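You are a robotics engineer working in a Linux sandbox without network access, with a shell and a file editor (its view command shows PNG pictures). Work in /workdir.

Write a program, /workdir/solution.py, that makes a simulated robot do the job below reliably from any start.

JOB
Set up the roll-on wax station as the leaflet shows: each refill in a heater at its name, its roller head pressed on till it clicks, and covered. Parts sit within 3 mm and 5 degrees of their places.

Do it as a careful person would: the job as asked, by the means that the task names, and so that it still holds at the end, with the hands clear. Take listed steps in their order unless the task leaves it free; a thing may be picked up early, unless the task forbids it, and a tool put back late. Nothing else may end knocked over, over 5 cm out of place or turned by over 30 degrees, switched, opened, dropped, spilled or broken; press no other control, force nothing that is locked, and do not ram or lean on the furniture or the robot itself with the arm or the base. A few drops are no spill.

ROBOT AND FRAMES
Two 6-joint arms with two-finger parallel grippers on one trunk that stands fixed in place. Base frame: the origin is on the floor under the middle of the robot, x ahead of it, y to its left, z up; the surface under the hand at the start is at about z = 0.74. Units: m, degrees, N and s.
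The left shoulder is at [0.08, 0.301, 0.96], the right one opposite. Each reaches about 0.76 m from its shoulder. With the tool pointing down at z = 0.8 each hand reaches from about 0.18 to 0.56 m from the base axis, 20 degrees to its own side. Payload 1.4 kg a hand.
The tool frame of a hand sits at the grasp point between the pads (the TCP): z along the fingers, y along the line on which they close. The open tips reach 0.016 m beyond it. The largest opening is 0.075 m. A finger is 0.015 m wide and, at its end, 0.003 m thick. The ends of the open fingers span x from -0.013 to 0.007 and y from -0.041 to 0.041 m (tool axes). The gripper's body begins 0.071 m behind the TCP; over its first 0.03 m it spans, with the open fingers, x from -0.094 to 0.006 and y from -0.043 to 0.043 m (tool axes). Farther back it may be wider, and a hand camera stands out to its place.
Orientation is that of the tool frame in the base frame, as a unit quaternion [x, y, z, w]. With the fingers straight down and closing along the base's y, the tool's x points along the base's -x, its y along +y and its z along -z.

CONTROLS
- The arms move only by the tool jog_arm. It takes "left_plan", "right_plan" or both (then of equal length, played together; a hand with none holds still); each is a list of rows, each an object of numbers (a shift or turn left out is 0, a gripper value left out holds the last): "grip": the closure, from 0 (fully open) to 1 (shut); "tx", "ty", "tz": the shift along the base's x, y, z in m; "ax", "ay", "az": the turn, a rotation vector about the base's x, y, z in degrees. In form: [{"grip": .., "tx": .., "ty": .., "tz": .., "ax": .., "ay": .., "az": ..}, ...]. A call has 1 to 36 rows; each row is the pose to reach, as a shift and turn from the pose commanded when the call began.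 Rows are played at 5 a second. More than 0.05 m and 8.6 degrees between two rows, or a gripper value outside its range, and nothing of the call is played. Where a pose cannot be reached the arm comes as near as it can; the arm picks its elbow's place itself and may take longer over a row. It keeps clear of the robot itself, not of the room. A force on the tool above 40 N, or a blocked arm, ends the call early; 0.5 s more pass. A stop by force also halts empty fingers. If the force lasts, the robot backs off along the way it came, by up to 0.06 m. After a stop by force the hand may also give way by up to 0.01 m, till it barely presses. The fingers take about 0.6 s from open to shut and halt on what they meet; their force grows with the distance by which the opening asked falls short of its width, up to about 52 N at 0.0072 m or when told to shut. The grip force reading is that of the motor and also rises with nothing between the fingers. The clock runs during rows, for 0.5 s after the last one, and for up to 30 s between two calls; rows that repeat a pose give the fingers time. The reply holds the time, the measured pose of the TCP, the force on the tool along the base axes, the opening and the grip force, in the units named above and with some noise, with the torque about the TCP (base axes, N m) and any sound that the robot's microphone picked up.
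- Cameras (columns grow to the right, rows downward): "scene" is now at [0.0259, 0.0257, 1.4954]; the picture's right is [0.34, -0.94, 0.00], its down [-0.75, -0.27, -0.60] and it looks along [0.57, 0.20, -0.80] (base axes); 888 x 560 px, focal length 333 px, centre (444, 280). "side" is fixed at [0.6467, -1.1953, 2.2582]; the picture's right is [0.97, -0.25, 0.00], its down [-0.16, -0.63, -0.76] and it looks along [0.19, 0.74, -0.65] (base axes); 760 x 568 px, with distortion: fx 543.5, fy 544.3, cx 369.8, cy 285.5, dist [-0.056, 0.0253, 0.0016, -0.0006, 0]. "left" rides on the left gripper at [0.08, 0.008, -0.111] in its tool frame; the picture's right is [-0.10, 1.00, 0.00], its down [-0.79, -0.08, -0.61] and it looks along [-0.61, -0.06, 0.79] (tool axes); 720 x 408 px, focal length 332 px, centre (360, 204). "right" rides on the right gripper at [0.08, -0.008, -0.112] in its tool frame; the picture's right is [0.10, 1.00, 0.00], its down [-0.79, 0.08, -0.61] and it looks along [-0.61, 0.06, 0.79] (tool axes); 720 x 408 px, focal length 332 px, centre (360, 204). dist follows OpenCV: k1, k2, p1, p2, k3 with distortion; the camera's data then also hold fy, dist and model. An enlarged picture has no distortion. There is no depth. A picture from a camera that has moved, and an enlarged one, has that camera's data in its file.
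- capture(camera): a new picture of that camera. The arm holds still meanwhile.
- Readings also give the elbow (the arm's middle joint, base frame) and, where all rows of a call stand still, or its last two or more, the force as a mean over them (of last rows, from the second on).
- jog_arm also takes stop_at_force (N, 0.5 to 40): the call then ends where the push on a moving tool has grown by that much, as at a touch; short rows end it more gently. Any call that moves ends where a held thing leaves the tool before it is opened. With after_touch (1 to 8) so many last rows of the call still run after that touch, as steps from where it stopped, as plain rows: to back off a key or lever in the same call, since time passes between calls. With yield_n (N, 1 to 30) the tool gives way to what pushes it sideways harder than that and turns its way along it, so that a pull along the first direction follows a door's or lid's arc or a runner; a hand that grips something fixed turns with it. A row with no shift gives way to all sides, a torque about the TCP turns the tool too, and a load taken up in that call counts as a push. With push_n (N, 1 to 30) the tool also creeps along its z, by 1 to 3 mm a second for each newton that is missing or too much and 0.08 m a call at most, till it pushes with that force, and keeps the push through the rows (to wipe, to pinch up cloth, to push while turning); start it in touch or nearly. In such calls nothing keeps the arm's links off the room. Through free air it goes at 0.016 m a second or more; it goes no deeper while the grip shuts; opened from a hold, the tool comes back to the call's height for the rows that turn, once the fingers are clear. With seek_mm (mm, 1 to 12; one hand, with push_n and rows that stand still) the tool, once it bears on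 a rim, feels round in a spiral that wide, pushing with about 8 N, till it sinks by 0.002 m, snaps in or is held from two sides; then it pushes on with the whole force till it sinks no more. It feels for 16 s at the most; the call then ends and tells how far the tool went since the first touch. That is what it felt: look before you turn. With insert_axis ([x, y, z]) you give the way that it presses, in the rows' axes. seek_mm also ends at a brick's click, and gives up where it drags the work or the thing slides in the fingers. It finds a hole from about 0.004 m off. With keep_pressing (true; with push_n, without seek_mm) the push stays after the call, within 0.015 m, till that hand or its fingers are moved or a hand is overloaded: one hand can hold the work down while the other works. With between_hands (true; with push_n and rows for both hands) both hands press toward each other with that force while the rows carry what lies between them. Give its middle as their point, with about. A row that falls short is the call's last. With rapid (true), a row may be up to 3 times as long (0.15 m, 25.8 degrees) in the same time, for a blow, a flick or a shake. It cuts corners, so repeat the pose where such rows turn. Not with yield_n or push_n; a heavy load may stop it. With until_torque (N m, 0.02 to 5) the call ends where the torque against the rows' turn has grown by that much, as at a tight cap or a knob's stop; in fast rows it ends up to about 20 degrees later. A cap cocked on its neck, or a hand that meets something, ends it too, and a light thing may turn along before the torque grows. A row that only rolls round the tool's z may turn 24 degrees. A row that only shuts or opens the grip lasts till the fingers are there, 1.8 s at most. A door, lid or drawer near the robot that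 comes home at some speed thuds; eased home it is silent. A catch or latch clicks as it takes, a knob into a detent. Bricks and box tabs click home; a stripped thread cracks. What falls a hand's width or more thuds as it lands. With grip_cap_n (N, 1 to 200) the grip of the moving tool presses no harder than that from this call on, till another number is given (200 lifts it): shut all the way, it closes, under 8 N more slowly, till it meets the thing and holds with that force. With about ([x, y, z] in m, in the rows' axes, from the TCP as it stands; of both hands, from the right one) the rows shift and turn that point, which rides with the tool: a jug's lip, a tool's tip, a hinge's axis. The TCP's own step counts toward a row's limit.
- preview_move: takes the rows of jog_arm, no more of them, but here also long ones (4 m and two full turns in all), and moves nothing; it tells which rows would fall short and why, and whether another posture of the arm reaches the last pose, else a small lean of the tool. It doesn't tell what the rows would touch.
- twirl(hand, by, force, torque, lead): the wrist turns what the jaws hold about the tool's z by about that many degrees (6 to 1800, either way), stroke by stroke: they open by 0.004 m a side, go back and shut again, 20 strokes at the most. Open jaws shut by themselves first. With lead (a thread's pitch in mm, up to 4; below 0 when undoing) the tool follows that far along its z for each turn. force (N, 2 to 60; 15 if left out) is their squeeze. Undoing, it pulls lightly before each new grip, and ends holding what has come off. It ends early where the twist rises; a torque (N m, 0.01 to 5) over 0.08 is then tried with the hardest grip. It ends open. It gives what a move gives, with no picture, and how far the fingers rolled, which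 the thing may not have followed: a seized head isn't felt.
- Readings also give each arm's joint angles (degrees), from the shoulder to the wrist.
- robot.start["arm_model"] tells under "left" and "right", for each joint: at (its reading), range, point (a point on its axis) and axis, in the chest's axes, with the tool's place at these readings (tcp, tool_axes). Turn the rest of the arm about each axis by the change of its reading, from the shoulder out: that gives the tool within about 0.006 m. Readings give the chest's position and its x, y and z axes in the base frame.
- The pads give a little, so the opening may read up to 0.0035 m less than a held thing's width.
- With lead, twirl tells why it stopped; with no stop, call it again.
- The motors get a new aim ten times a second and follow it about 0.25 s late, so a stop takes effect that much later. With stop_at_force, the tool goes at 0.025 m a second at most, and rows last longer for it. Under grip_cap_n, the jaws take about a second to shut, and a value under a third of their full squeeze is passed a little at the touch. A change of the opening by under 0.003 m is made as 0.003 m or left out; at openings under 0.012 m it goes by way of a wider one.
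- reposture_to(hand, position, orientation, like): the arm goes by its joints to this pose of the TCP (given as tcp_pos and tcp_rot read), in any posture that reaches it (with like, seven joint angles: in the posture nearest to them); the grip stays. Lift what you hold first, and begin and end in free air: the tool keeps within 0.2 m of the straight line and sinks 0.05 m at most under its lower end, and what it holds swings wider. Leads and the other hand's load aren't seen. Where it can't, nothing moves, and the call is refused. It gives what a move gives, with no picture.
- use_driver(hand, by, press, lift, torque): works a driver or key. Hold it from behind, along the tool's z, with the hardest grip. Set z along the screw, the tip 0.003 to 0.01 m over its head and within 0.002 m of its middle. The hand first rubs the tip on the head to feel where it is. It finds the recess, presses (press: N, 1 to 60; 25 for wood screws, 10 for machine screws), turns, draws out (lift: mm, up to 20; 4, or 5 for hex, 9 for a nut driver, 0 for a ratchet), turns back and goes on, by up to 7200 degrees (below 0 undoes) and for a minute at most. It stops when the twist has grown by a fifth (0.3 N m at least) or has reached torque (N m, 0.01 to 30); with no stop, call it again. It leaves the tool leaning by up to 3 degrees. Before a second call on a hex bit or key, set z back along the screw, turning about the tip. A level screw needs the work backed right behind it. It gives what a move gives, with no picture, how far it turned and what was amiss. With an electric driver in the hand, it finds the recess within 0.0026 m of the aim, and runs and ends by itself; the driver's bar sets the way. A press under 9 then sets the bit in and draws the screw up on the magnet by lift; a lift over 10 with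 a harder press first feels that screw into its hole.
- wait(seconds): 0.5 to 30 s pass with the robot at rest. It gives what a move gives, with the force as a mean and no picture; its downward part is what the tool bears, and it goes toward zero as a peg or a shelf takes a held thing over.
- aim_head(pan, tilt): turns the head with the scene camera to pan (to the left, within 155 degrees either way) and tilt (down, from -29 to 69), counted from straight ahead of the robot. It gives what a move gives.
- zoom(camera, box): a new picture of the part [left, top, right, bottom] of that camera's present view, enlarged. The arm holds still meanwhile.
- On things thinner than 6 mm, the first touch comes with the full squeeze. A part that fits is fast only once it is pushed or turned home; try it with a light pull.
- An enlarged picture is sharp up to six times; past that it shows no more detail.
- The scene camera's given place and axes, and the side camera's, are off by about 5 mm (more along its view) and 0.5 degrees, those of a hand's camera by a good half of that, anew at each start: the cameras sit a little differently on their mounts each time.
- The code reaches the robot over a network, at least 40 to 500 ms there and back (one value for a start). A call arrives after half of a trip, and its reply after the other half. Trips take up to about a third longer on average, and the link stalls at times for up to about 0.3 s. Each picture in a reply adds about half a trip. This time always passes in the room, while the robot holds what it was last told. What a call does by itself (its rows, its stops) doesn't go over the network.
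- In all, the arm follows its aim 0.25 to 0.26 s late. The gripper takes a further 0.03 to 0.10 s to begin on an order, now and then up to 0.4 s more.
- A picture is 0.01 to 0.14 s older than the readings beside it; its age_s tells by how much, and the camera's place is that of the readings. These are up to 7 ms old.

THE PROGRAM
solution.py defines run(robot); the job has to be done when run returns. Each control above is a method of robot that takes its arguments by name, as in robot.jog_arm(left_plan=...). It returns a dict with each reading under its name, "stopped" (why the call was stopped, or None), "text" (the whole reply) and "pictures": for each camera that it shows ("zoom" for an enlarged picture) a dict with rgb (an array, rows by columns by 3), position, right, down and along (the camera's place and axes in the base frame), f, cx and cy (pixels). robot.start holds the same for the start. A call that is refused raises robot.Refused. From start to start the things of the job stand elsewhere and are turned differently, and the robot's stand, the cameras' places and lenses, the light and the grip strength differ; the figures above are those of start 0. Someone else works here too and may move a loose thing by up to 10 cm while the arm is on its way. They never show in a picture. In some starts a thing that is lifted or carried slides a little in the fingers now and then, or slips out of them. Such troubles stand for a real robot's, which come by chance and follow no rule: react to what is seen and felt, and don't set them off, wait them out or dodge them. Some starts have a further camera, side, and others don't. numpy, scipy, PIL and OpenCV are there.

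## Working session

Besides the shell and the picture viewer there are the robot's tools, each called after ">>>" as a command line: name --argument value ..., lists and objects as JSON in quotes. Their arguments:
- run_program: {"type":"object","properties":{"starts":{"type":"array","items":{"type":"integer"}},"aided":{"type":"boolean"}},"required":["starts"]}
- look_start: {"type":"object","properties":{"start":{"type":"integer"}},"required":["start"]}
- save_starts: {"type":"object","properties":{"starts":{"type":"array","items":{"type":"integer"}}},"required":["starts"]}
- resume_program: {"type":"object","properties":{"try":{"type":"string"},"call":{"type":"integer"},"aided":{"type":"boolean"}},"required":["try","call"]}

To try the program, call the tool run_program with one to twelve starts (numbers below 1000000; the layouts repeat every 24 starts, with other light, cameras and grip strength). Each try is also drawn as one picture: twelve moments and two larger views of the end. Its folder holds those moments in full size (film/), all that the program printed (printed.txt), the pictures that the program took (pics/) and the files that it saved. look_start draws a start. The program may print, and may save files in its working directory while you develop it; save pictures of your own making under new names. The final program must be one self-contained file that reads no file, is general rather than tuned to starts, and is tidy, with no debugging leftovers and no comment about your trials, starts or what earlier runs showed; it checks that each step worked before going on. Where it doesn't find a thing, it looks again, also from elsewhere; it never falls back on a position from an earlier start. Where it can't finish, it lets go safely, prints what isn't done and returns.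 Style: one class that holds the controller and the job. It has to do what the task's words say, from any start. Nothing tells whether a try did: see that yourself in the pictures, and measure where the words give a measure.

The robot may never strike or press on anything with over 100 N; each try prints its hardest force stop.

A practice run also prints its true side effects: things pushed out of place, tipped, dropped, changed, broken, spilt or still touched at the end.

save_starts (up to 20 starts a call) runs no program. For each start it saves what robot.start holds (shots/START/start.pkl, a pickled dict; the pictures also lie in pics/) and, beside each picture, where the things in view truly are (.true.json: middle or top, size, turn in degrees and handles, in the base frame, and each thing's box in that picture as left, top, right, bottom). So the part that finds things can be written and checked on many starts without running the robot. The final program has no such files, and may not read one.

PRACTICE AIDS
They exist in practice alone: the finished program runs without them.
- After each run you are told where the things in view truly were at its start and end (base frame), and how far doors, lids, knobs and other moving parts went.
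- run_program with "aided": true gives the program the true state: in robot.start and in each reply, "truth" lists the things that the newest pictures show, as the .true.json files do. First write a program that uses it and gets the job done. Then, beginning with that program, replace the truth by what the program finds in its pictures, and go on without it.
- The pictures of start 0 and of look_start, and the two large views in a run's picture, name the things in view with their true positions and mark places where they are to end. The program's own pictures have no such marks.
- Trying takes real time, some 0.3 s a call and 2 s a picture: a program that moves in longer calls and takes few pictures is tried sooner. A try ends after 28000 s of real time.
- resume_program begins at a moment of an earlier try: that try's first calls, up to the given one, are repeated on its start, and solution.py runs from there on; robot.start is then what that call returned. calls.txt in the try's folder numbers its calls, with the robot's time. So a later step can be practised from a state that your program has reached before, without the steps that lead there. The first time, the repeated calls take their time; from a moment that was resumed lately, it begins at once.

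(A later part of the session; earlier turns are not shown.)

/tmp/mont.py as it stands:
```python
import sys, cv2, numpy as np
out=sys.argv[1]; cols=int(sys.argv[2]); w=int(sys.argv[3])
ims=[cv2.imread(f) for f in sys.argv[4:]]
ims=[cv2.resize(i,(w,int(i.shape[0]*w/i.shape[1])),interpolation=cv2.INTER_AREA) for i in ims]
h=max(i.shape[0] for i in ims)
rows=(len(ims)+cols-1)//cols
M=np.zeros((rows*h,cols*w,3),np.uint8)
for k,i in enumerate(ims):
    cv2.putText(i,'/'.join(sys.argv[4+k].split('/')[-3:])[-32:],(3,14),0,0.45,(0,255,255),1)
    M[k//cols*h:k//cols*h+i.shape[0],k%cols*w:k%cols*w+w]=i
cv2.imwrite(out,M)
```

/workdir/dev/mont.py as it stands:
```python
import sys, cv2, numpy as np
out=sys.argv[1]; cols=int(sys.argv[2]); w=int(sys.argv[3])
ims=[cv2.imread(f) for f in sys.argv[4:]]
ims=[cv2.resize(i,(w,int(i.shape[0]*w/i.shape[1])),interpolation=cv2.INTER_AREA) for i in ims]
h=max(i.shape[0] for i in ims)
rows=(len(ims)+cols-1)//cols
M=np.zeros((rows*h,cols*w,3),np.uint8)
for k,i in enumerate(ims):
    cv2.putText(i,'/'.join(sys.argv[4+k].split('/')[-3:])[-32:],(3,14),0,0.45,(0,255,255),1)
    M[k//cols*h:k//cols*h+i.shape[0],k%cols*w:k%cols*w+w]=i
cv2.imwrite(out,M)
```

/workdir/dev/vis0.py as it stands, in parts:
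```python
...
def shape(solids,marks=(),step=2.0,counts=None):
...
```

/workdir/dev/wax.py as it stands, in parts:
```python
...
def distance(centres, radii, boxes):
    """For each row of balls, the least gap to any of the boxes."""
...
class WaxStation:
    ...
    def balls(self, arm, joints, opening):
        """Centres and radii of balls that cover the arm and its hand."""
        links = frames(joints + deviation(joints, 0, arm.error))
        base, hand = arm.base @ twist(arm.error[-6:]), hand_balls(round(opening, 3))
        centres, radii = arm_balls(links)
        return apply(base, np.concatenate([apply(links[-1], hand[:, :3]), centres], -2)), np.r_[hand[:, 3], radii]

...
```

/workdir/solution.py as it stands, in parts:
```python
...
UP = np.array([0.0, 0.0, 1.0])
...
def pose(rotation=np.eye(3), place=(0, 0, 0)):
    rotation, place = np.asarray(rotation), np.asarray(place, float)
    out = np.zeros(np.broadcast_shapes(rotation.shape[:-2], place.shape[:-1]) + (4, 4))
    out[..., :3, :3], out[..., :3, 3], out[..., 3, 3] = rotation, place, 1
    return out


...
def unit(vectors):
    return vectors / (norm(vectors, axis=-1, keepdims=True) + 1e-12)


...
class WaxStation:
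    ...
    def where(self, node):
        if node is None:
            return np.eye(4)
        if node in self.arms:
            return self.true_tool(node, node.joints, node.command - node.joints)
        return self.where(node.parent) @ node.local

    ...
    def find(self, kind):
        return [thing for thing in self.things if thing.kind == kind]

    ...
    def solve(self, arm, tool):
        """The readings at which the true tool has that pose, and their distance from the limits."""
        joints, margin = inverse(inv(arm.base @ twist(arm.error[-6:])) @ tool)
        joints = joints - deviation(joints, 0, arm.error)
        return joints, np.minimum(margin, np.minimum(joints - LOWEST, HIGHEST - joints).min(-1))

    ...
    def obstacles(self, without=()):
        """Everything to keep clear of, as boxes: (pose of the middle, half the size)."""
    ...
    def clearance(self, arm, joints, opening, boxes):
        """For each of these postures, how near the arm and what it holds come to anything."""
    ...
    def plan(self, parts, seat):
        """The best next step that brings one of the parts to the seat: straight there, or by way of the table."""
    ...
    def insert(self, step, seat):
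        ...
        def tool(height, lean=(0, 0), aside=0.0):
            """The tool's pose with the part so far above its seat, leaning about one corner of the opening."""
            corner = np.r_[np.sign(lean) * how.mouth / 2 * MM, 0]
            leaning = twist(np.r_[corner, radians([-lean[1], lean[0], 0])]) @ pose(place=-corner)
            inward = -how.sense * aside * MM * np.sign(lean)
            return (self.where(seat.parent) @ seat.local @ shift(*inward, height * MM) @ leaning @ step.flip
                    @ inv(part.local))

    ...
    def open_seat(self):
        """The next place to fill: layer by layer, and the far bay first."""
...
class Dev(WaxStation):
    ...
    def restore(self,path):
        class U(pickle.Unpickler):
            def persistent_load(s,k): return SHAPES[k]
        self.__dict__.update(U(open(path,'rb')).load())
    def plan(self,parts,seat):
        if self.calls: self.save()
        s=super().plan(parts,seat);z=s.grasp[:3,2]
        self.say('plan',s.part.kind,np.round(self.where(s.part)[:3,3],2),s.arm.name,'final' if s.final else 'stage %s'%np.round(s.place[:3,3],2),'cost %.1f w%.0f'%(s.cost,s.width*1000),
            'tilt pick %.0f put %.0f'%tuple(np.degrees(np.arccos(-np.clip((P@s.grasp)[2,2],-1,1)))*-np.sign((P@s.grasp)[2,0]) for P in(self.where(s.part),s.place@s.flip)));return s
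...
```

>>> run_program --starts '[0,2,4]' --aided true

```text
start 0: the program ran to its end; ended at 243 s after 109 calls; force stops 0; side effects: none; picture: runs/012_start0/film.png
truly, at the start (base frame, m): wax heater dock middle [0.486, 0.042, 0.759], turned -8.0 degrees; heater sleeve middle [0.493, 0.363, 0.798], turned -71.0 degrees; honey wax refill middle [0.501, -0.137, 0.807], turned -88.0 degrees; roller cover middle [0.362, 0.498, 0.76], turned -136.0 degrees; heater sleeve middle [0.39, 0.268, 0.798], turned -162.0 degrees; rose wax refill middle [0.547, -0.212, 0.807], turned -93.0 degrees; roller cover middle [0.36, 0.444, 0.76], turned 39.0 degrees; heater sleeve middle [0.581, 0.348, 0.798], turned 172.0 degrees; aloe wax refill middle [0.491, -0.288, 0.807], turned -84.0 degrees; roller cover middle [0.413, 0.35, 0.76], turned -91.0 degrees; wide roller head middle [0.343, -0.241, 0.751], turned 76.0 degrees; medium roller head middle [0.395, -0.14, 0.759], turned 75.0 degrees; narrow roller head middle [0.451, -0.196, 0.759], turned 83.0 degrees; right wax station board middle [0.492, -0.209, 0.748], turned -93.0 degrees; left wax station board middle [0.475, 0.403, 0.744], turned -80.0 degrees
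truly, at the end (base frame, m): wax heater dock middle [0.486, 0.042, 0.759], turned -8.0 degrees; heater sleeve middle [0.493, 0.363, 0.798], turned -71.0 degrees; honey wax refill middle [0.501, -0.137, 0.807], turned -88.0 degrees; roller cover middle [0.362, 0.498, 0.76], turned -136.0 degrees; heater sleeve middle [0.39, 0.268, 0.798], turned -162.0 degrees; rose wax refill middle [0.547, -0.212, 0.807], turned -93.0 degrees; roller cover middle [0.36, 0.444, 0.76], turned 39.0 degrees; heater sleeve middle [0.581, 0.348, 0.798], turned 172.0 degrees; aloe wax refill middle [0.491, -0.288, 0.807], turned -84.0 degrees; roller cover middle [0.413, 0.35, 0.76], turned -91.0 degrees; wide roller head middle [0.343, -0.241, 0.751], turned 76.0 degrees; medium roller head middle [0.395, -0.14, 0.759], turned 75.0 degrees; narrow roller head middle [0.451, -0.196, 0.759], turned 83.0 degrees; left wax station board middle [0.475, 0.403, 0.744], turned -80.0 degrees; right wax station board middle [0.492, -0.209, 0.748], turned -93.0 degrees
[109 243s cpu51] survey: missing ['leaflet']
   OFF dock [ 8.53 -5.52  3.95] tilt 0/0
   OFF sleeve [11.66 -5.62  4.47] tilt 0/0
   OFF cover [12.72 -2.73  3.52] tilt 2/0
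   OFF cover [11.72 -3.65  3.71] tilt 1/0
   OFF sleeve [10.96 -4.03  4.37] tilt 0/0
   OFF cover [13.05 -2.97  3.4 ] tilt 0/0
   OFF board [ 6.52 -6.61 -0.2 ] tilt 0/0
   OFF aloe refill [ 5.26 -6.61  5.58] tilt 0/0
   OFF narrow head [ 6.63 -6.04  4.56] tilt 108/108
   OFF honey refill [ 7.67 -6.25  5.44] tilt 0/0
   OFF rose refill [ 7.46 -5.86  5.58] tilt 1/0
   OFF wide head [508.4  278.19  -3.58] tilt 114/108
   OFF sleeve [12.05 -4.57  4.59] tilt 0/0
   OFF medium head [ 6.8  -5.5   4.21] tilt 108/108
   OFF board [12.31 -4.71  4.08] tilt 0/0
Traceback (most recent call last):
  File "solution.py", line 1292, in assemble
    step = self.plan(parts, seat)
  File "solution.py", line 1363, in plan
    s=super().plan(parts,seat);z=s.grasp[:3,2]
  File "solution.py", line 1117, in plan
    raise Setback(f"no grasp brings the {step.part.kind} to its place")
<run_path>.Setback: no grasp brings the sleeve to its place
[109 243s cpu52] end

start 2: the program ran to its end; ended at 122 s after 68 calls; force stops 0; side effects: none; picture: runs/012_start2/film.png
truly, at the start (base frame, m): wax heater dock middle [0.456, 0.041, 0.759], turned 42.0 degrees; heater sleeve middle [0.389, 0.237, 0.798], turned -24.0 degrees; honey wax refill middle [0.566, -0.245, 0.807], turned 81.0 degrees; roller cover middle [0.513, 0.43, 0.76], turned -30.0 degrees; heater sleeve middle [0.288, 0.374, 0.757], turned 116.0 degrees; rose wax refill middle [0.525, -0.319, 0.807], turned -99.0 degrees; roller cover middle [0.393, 0.322, 0.76], turned 127.0 degrees; heater sleeve middle [0.522, 0.237, 0.798], turned -29.0 degrees; aloe wax refill middle [0.468, -0.363, 0.807], turned 165.0 degrees; roller cover middle [0.451, 0.237, 0.76], turned -84.0 degrees; wide roller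 head middle [0.362, -0.366, 0.759], turned 53.0 degrees; medium roller head middle [0.448, -0.245, 0.759], turned -179.0 degrees; narrow roller head middle [0.347, -0.292, 0.757], turned 172.0 degrees; left wax station board middle [0.491, 0.327, 0.744], turned -84.0 degrees; right wax station board middle [0.471, -0.311, 0.748], turned -99.0 degrees
truly, at the end (base frame, m): wax heater dock middle [0.456, 0.041, 0.759], turned 42.0 degrees; heater sleeve middle [0.389, 0.237, 0.798], turned -24.0 degrees; honey wax refill middle [0.566, -0.245, 0.807], turned 81.0 degrees; roller cover middle [0.513, 0.43, 0.76], turned -30.0 degrees; heater sleeve middle [0.288, 0.374, 0.757], turned 116.0 degrees; rose wax refill middle [0.525, -0.319, 0.807], turned -99.0 degrees; roller cover middle [0.393, 0.322, 0.76], turned 127.0 degrees; heater sleeve middle [0.516, 0.103, 0.804], turned 41.0 degrees; aloe wax refill middle [0.468, -0.363, 0.807], turned 165.0 degrees; roller cover middle [0.451, 0.237, 0.76], turned -84.0 degrees; wide roller head middle [0.362, -0.366, 0.759], turned 53.0 degrees; medium roller head middle [0.448, -0.245, 0.759], turned -179.0 degrees; narrow roller head middle [0.347, -0.292, 0.757], turned 172.0 degrees; left wax station board middle [0.491, 0.327, 0.744], turned -84.0 degrees; wax station leaflet middle [0.788, 0.017, 0.873], turned -100.0 degrees; right wax station board middle [0.471, -0.311, 0.748], turned -99.0 degrees
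[41 81s cpu26] survey: missing []
   OFF dock [9.8  4.37 3.81] tilt 0/0
   OFF sleeve [10.84  5.59  4.58] tilt 0/0
   OFF sleeve [11.11  4.19  4.07] tilt 0/0
   OFF cover [10.27  4.92  3.33] tilt 1/0
   OFF cover [10.94  5.59  4.67] tilt 1/0
   OFF cover [11.61  5.02  3.74] tilt 1/0
   OFF board [10.21  4.34  3.82] tilt 0/0
   OFF sleeve [11.45  5.83  7.73] tilt 89/90
   OFF narrow head [6.73 4.62 3.87] tilt 107/108
   OFF honey refill [8.14 3.77 4.71] tilt 1/0
   OFF wide head [6.59 2.89 5.89] tilt 111/108
[41 81s cpu26] plan sleeve [0.53 0.24 0.75] left final cost 0.4 w35 tilt pick 25 put 25
    hover foot [-4.7  2.9 31. ] [0.9 1.  0. ] sd [0.6 0.4 0.6] lag [-0.1  0.6 -0.4 -0.1  0.3  0.2] T[0.511, 0.103, 0.854] y42 t1
    leans [5 8] [23.34  4.63 -5.73 27.91] [38.13 37.95 35.72 38.08]
    ready foot [-4.8 -0.8 13.2] [-7.6  5.3 -0.4] sd [0.7 0.6 0.6] lag [-0.2 -1.1  0.3 -0.7 -0.2 -0.1] T[0.513, 0.107, 0.835] y41 t9
    landed foot [-5.1  1.4  5.3] [-7.4  5.4 -0.1] sd [0.7 0.7 0.7] lag [ 0.2  1.7  0.8 -2.2  0.5  0.5] T[0.512, 0.108, 0.828] y41 t9
    swept foot [-1.8  1.3  2.6] [-8.8  6.  -0.6] sd [0.8 0.8 0.6] lag [ 0.5 -0.5  0.4 -0.6  0.8 -0.4] T[0.514, 0.111, 0.824] y41 t10
    straight foot [ -2.1   0.3 -14.9] [0.  0.5 0.2] sd [0.8 0.9 0.8] lag [-0.2  0.7 -1.   0.9  0.7  0.1] T[0.515, 0.103, 0.808] y42 t1
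    seen foot [ -1.5   0.2 -15.2] [ 0.   0.4 -0. ] sd [0.6 0.4 0.5] lag [-0.2  0.5 -0.7  0.9  0.8  0.2] T[0.515, 0.103, 0.808] y42 t1
    down foot [ -1.3   0.9 -18.9] [ 0.   0.3 -0.2] sd [0.7 0.7 0.7] lag [ 0.1  1.5  0.7 -1.4  0.7  0.1] T[0.516, 0.103, 0.804] y42 t0
    after True [84.8  6.3 15.4] T[0.516, 0.103, 0.804] y41 t0
[68 122s cpu28] plan sleeve [0.4  0.24 0.75] left final cost 0.0 w35 tilt pick -5 put -5
Traceback (most recent call last):
  File "solution.py", line 1293, in assemble
    self.pick(step)
    ~~~~~~~~~^^^^^^
  File "solution.py", line 1147, in pick
    self.go_above(arm, [pose(place=way * far) @ tool for far in (0.07, 0.05, 0.09) for way in (back, UP)],
    ~~~~~~~~~~~~~^^^^^^^^^^^^^^^^^^^^^^^^^^^^^^^^^^^^^^^^^^^^^^^^^^^^^^^^^^^^^^^^^^^^^^^^^^^^^^^^^^^^^^^^^
  File "solution.py", line 1140, in go_above
    raise Setback(f"the {arm.name} arm finds no free way")
<run_path>.Setback: the left arm finds no free way
[68 122s cpu28] end

start 4: the program ran to its end; ended at 537 s after 314 calls; force stops 0; side effects: wax head0 is still touched; picture: runs/012_start4/film.png
truly, at the start (base frame, m): wax heater dock middle [0.499, -0.119, 0.759], turned -178.0 degrees; heater sleeve middle [0.625, 0.108, 0.757], turned -82.0 degrees; honey wax refill middle [0.537, -0.275, 0.807], turned -90.0 degrees; roller cover middle [0.377, 0.262, 0.76], turned -77.0 degrees; heater sleeve middle [0.546, 0.2, 0.798], turned -153.0 degrees; rose wax refill middle [0.537, -0.36, 0.807], turned -90.0 degrees; roller cover middle [0.449, 0.169, 0.76], turned 71.0 degrees; heater sleeve middle [0.47, 0.283, 0.798], turned 1.0 degrees; aloe wax refill middle [0.484, -0.411, 0.807], turned 157.0 degrees; roller cover middle [0.358, 0.131, 0.76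], turned -44.0 degrees; wide roller head middle [0.377, -0.472, 0.759], turned 21.0 degrees; medium roller head middle [0.457, -0.287, 0.759], turned -11.0 degrees; narrow roller head middle [0.33, -0.283, 0.751], turned -121.0 degrees; left wax station board middle [0.447, 0.195, 0.744], turned -94.0 degrees; right wax station board middle [0.482, -0.36, 0.748], turned -90.0 degrees
truly, at the end (base frame, m): wax heater dock middle [0.499, -0.119, 0.759], turned -178.0 degrees; heater sleeve middle [0.413, -0.127, 0.804], turned -178.0 degrees; honey wax refill middle [0.584, -0.122, 0.825], turned 2.0 degrees; roller cover middle [0.377, 0.262, 0.76], turned -77.0 degrees; heater sleeve middle [0.498, -0.125, 0.804], turned -179.0 degrees; rose wax refill middle [0.499, -0.124, 0.825], turned 1.0 degrees; roller cover middle [0.422, 0.266, 0.76], turned 70.0 degrees; heater sleeve middle [0.584, -0.122, 0.804], turned 2.0 degrees; aloe wax refill middle [0.412, -0.127, 0.825], turned -178.0 degrees; roller cover middle [0.358, 0.131, 0.76], turned -44.0 degrees; wide roller head middle [0.377, 0.188, 0.812], turned 94.0 degrees; medium roller head middle [0.457, -0.287, 0.759], turned -11.0 degrees; narrow roller head middle [0.33, -0.283, 0.751], turned -121.0 degrees; left wax station board middle [0.447, 0.195, 0.744], turned -94.0 degrees; right wax station board middle [0.482, -0.36, 0.748], turned -90.0 degrees; purple spa shorts middle [0.731, 0.371, 0.773], its own corners (two of the hem, then the upper outer ends) [[0.685, 0.381, 0.741], [0.694, 0.252, 0.741], [0.798, 0.253, 0.746], [0.824, 0.401, 0.742]], the middle of its top edge [0.751, 0.295, 0.741], 18% lying open
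.   1.  -6.7] [ 8.6 -4.2 -0.2] sd [0.8 0.6 0.6] lag [-0.2  0.7  0.  -0.6  0.5  0.1] T[0.493, -0.134, 0.914] y-1 t11
    swept foot [-4.3 -2.9 -4.3] [ 9.  -5.1  0.2] sd [0.9 0.7 0.6] lag [-0.4 -1.2  0.2  0.2  0.4  0.4] T[0.489, -0.139, 0.916] y-1 t11
    straight foot [-5.  -3.3 -7.8] [-0.5  0.4 -0.1] sd [1.  0.7 0.7] lag [ 0.1  1.5 -0.9 -0.3  0.  -0.3] T[0.494, -0.129, 0.914] y-1 t1
    seen foot [-4.5 -3.4 -7.9] [-0.6  0.2 -0.1] sd [0.7 0.4 0.4] lag [ 0.1  1.6 -0.9 -0.2  0.  -0.3] T[0.494, -0.129, 0.914] y-1 t1
    down foot [ 10.4   0.3 -74.8] [-0.  -1.8  0.5] sd [1.  0.7 0.7] lag [-0.1  1.1  0.8  0.7  0.8 -0.9] T[0.502, -0.125, 0.849] y0 t3
    after True [ 0.8 -0.4  3.1] T[0.499, -0.124, 0.825] y1 t0
[260 447s cpu65] plan aloe refill [ 0.47 -0.41  0.75] right final cost 0.2 w25 tilt pick 15 put 16
    hover foot [-4.5  0.1 31.7] [-0.1  1.  -0.3] sd [0.6 0.6 0.5] lag [ 0.1  0.8 -0.8  0.3 -0.4 -0.2] T[0.411, -0.128, 0.948] y-179 t1
    leans [-5 -9] [ 8.71 35.53 22.84 24.43] [82.17 88.5  81.97 88.34]
    ready foot [-1.9  0.8  7.2] [ 8.4 -4.   0.2] sd [0.7 0.7 0.6] lag [ 0.1  0.6 -0.3 -0.5  0.5  0.2] T[0.409, -0.136, 0.923] y-179 t10
    landed foot [-1.8  0.6 -5.4] [ 8.7 -4.2 -0.2] sd [0.8 0.8 0.6] lag [-0.2 -1.  -0.  -0.8  0.4 -0.2] T[0.408, -0.136, 0.91] y-179 t10
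    swept foot [-3.6 -3.5 -3.7] [ 8.9 -5.3  0.1] sd [0.8 0.8 0.6] lag [-0.5 -1.1  0.2  0.2  0.6  0.6] T[0.406, -0.141, 0.912] y-179 t11
    straight foot [ -1.8  -1.2 -16.2] [-0.1  0.9  0.1] sd [0.9 0.9 0.6] lag [ 0.4  0.2 -0.8  0.7 -0.7 -0.6] T[0.413, -0.128, 0.901] y-179 t1
    seen foot [ -2.6  -1.1 -15.9] [0.1 1.  0. ] sd [0.5 0.6 0.5] lag [ 0.4  0.3 -0.8  0.7 -0.7 -0.7] T[0.413, -0.128, 0.901] y-179 t1
    down foot [ -3.1  -0.2 -84.9] [-0.2  0.9 -0.2] sd [0.9 0.8 0.6] lag [ 0.2  0.2  0.6 -0.8 -0.5 -0. ] T[0.413, -0.127, 0.832] y-179 t1
    after True [-0.1 -0.3  6.6] T[0.412, -0.127, 0.825] y-178 t0
[284 481s cpu68] plan wide head [ 0.36 -0.46  0.77] right stage [0.36 0.19 0.76] cost 4.5 w49 tilt pick -23 put 57
[306 524s cpu72] plan wide head [0.36 0.19 0.75] left stage [0.38 0.19 0.76] cost 4.6 w49 tilt pick -20 put 8
Traceback (most recent call last):
  File "solution.py", line 1285, in run
    self.assemble()
    ~~~~~~~~~~~~~^^
  File "solution.py", line 1293, in assemble
    self.pick(step)
    ~~~~~~~~~^^^^^^
  File "solution.py", line 1170, in pick
    raise Setback(f"the {part.kind} is not in the hand")
<run_path>.Setback: the wide head is not in the hand
[314 537s cpu73] end
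```

```bash
cd /workdir && grep -v "foot\|OFF\|leans" runs/012_start4/printed.txt | cut -c1-150 | head -40; ls runs/012_start4/ov | tail -12; python3 dev/mont.py /tmp/a.png 3 520 $(ls runs/012_start4/ov/* | tail -9)
```

```text
[65 148s cpu47] survey: missing []
[65 148s cpu48] plan sleeve [0.53 0.2  0.75] left stage [0.4  0.02 0.74] cost 2.3 w35 tilt pick 16 put 15
[86 179s cpu50] plan sleeve [0.45 0.28 0.75] left final cost 3.0 w35 tilt pick 65 put 65
    after True [-85.2   4.7  21.8] T[0.584, -0.123, 0.804] y1 t0
[111 217s cpu51] plan sleeve [0.4  0.02 0.74] left final cost 1.8 w35 tilt pick 50 put 50
    after True [-0.3  5.5 22.4] T[0.499, -0.125, 0.804] y-178 t0
[135 248s cpu53] plan sleeve [0.56 0.1  0.76] left stage [ 0.35 -0.02  0.76] cost 4.4 w59 tilt pick 31 put 30
[160 285s cpu58] plan sleeve [ 0.36 -0.01  0.76] left final cost 2.6 w59 tilt pick -26 put 60
    after True [83.1  5.1 16.8] T[0.413, -0.127, 0.804] y-177 t0
[188 326s cpu61] plan honey refill [ 0.52 -0.28  0.76] right stage [0.37 0.19 0.76] cost 8.9 w49 tilt pick 60 put 60
[212 371s cpu63] plan honey refill [0.37 0.19 0.77] right final cost 1.4 w25 tilt pick -44 put 45
    after True [-1.7  0.9  3.7] T[0.584, -0.122, 0.825] y2 t0
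[238 413s cpu64] plan rose refill [ 0.52 -0.36  0.75] right final cost 1.0 w25 tilt pick 25 put 26
    after True [ 0.8 -0.4  3.1] T[0.499, -0.124, 0.825] y1 t0
[260 447s cpu65] plan aloe refill [ 0.47 -0.41  0.75] right final cost 0.2 w25 tilt pick 15 put 16
    after True [-0.1 -0.3  6.6] T[0.412, -0.127, 0.825] y-178 t0
[284 481s cpu68] plan wide head [ 0.36 -0.46  0.77] right stage [0.36 0.19 0.76] cost 4.5 w49 tilt pick -23 put 57
[306 524s cpu72] plan wide head [0.36 0.19 0.75] left stage [0.38 0.19 0.76] cost 4.6 w49 tilt pick -20 put 8
Traceback (most recent call last):
  File "solution.py", line 1285, in run
    self.assemble()
    ~~~~~~~~~~~~~^^
  File "solution.py", line 1293, in assemble
    self.pick(step)
    ~~~~~~~~~^^^^^^
  File "solution.py", line 1170, in pick
    raise Setback(f"the {part.kind} is not in the hand")
<run_path>.Setback: the wide head is not in the hand
[314 537s cpu73] end
0280.jpg
0284.jpg
0286.jpg
0288.jpg
0292.jpg
0295.jpg
0302.jpg
0305.jpg
0306.jpg
0308.jpg
0310.jpg
0314.jpg
```

View /tmp/a.png

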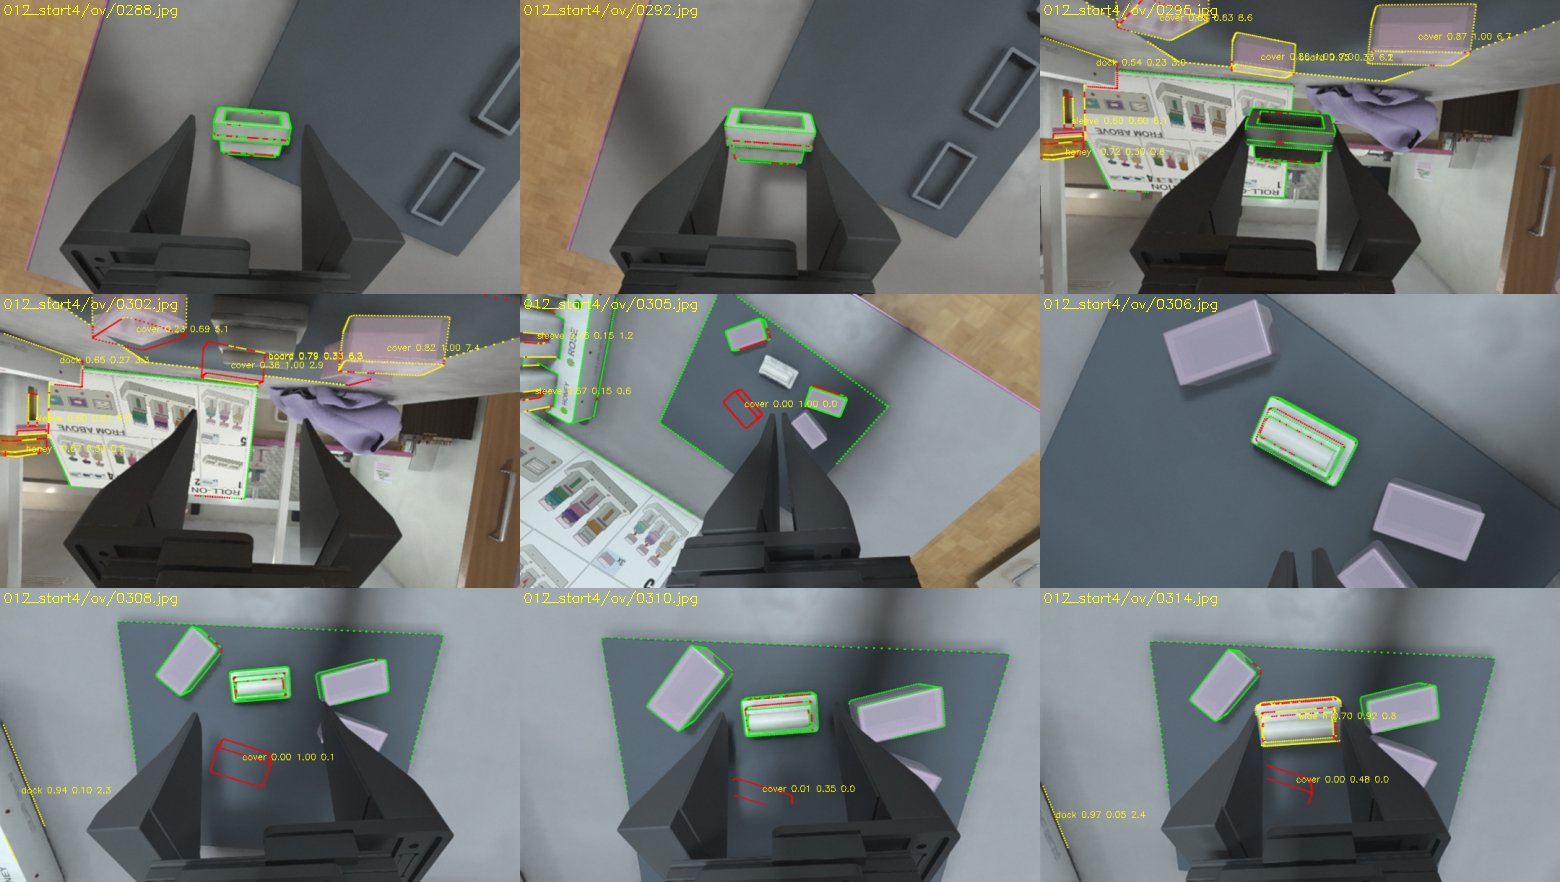

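```bash
cd /workdir && cat > dev/ld.py <<'E'
import sys,pickle,time,glob,json;sys.path.insert(0,'/workdir/dev')
exec(open('/workdir/solution.py').read())
from show import mont
def load(run,n=None):
    d=Dev.__new__(Dev);f=sorted(glob.glob(f'/workdir/runs/{run}/st/*.pkl'))[-1] if n is None else f'/workdir/runs/{run}/st/{n:04d}.pkl'
    d.restore(f);d.save=lambda:None;return d
E
cat > /tmp/t.py <<'E'
exec(open('/workdir/dev/ld.py').read())
d=load('012_start2');seat=d.open_seat();parts=[p for p in d.find(seat.kind) if p.parent is None]
step=d.plan(parts,seat);arm=step.arm;tool=d.where(step.part)@step.grasp;back=unit(UP-tool[:3,2])
T=np.array([pose(place=way*far)@tool for far in (0.07,0.05,0.09) for way in (back,UP)])
j,m=d.solve(arm,T);print(np.degrees(m),d.clearance(arm,j,.075,d.obstacles()),np.degrees(j[0]),np.degrees(arm.joints))
path=np.linspace(arm.joints,j[0],10);print(d.clearance(arm,path,.075,d.obstacles()),d.clearance(arm,path,.075,[]))
E
OMP_NUM_THREADS=1 python3 /tmp/t.py; python3 dev/mont.py /tmp/a.png 3 520 $(ls runs/012_start0/ov/* | head -6)
```

```text
[68 122s cpu0] plan sleeve [0.4  0.24 0.75] left final cost 0.0 w35 tilt pick -5 put -5
[16.29 16.72 20.3  20.61 12.15 12.7 ] [0.02 0.02 0.02 0.02 0.04 0.04] [-11.34  36.56  -8.62 -18.29  -0.25  -8.44] [-25.21  54.21 -35.38 -24.6   21.52  68.98]
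[ 0.02 -0.   -0.01  0.    0.02  0.02  0.01  0.01  0.02  0.02] [0.14 0.13 0.13 0.13 0.12 0.12 0.11 0.11 0.11 0.11]
```

View /tmp/a.png

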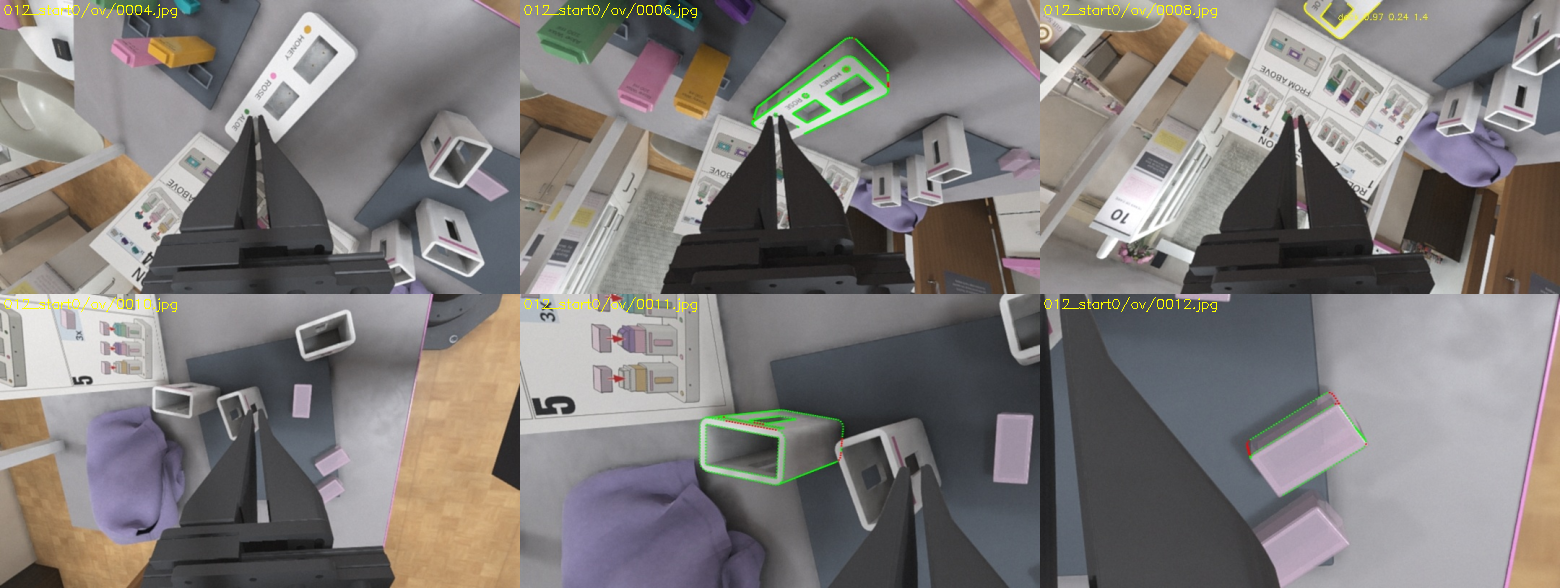

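```bash
cd /workdir && ls runs/012_start0/pics | head -20 | tr '\n' ' '; ls runs/012_start0/pics | wc -l; cat runs/012_start0/pics/$(ls runs/012_start0/pics | grep json | sed -n 6p); du -sh runs/012_start4; grep -n "capture\|zoom" runs/012_start0/calls.txt | head -5
```

```text
000_left.json 000_left.png 000_right.json 000_right.png 000_scene.json 000_scene.png 000_side.json 000_side.png 005_left.json 005_left.png 007_left.json 007_left.png 010_left.json 010_left.png 012_left.json 012_left.png 013_zoom.json 013_zoom.png 015_zoom.json 015_zoom.png 130
{"position": [0.187, -0.1161, 1.0356], "right": [-0.4455, 0.8863, -0.1263], "down": [0.3501, 0.3023, 0.8866], "along": [0.824, 0.3507, -0.445], "f": 332.3, "cx": 360.0, "cy": 204.0, "age_s": 0.048}166M	runs/012_start4
4:4 7.8 s capture
6:6 12.2 s capture
8:8 15.0 s capture
10:10 19.1 s capture
11:11 20.7 s zoom
```

```bash
cd /workdir && cat >> /tmp/t.py <<'E'
np.set_printoptions(precision=0)
for lift in (7,15,28):
    r=radians([0,-lift,0,0,0,0]);C=np.array([arm.joints,arm.joints+r,j[4]+r,j[4]]);path=np.concatenate([np.linspace(a,b,6) for a,b in zip(C,C[1:])])
    print(lift,d.clearance(arm,path,arm.opening,d.obstacles())*1000)
    c,rr=d.balls(arm,path,arm.opening)
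    for t in d.things:
        g=distance(c,rr,[(d.where(t)@f,h) for f,h in t.shape.boxes])
        if g.min()<.03: print('   ',t.kind,g*1000)
E
OMP_NUM_THREADS=1 python3 /tmp/t.py
```

```text
[68 122s cpu0] plan sleeve [0.4  0.24 0.75] left final cost 0.0 w35 tilt pick -5 put -5
[16.29 16.72 20.3  20.61 12.15 12.7 ] [0.02 0.02 0.02 0.02 0.04 0.04] [-11.34  36.56  -8.62 -18.29  -0.25  -8.44] [-25.21  54.21 -35.38 -24.6   21.52  68.98]
[ 0.02 -0.   -0.01  0.    0.02  0.02  0.01  0.01  0.02  0.02] [0.14 0.13 0.13 0.13 0.12 0.12 0.11 0.11 0.11 0.11]
7 [ 7.  6.  5. 15. 26. 38. 38. 43. 55. 71. 70. 74. 74. 66. 58. 50. 42. 34.]
    sleeve [  7.   6.   5.  15.  26.  38.  38.  43.  55.  86. 123. 149. 149. 139. 129. 120. 111. 102.]
15 [  7.   6.  29.  54.  79. 104. 104. 106.  97.  90.  84.  81.  81.  87.  85.  68.  51.  34.]
    sleeve [  7.   6.  29.  54.  79. 104. 104. 111. 112. 129. 154. 184. 184. 174. 162. 142. 121. 102.]
28 [  7.  26.  73. 108.  78.  42.  42.  39.  37.  36.  37.  38.  38.  64.  79.  89.  66.  34.]
    sleeve [  7.  26.  73. 120. 166. 212. 212. 212. 213. 216. 228. 245. 245. 217. 191. 171. 139. 102.]
```

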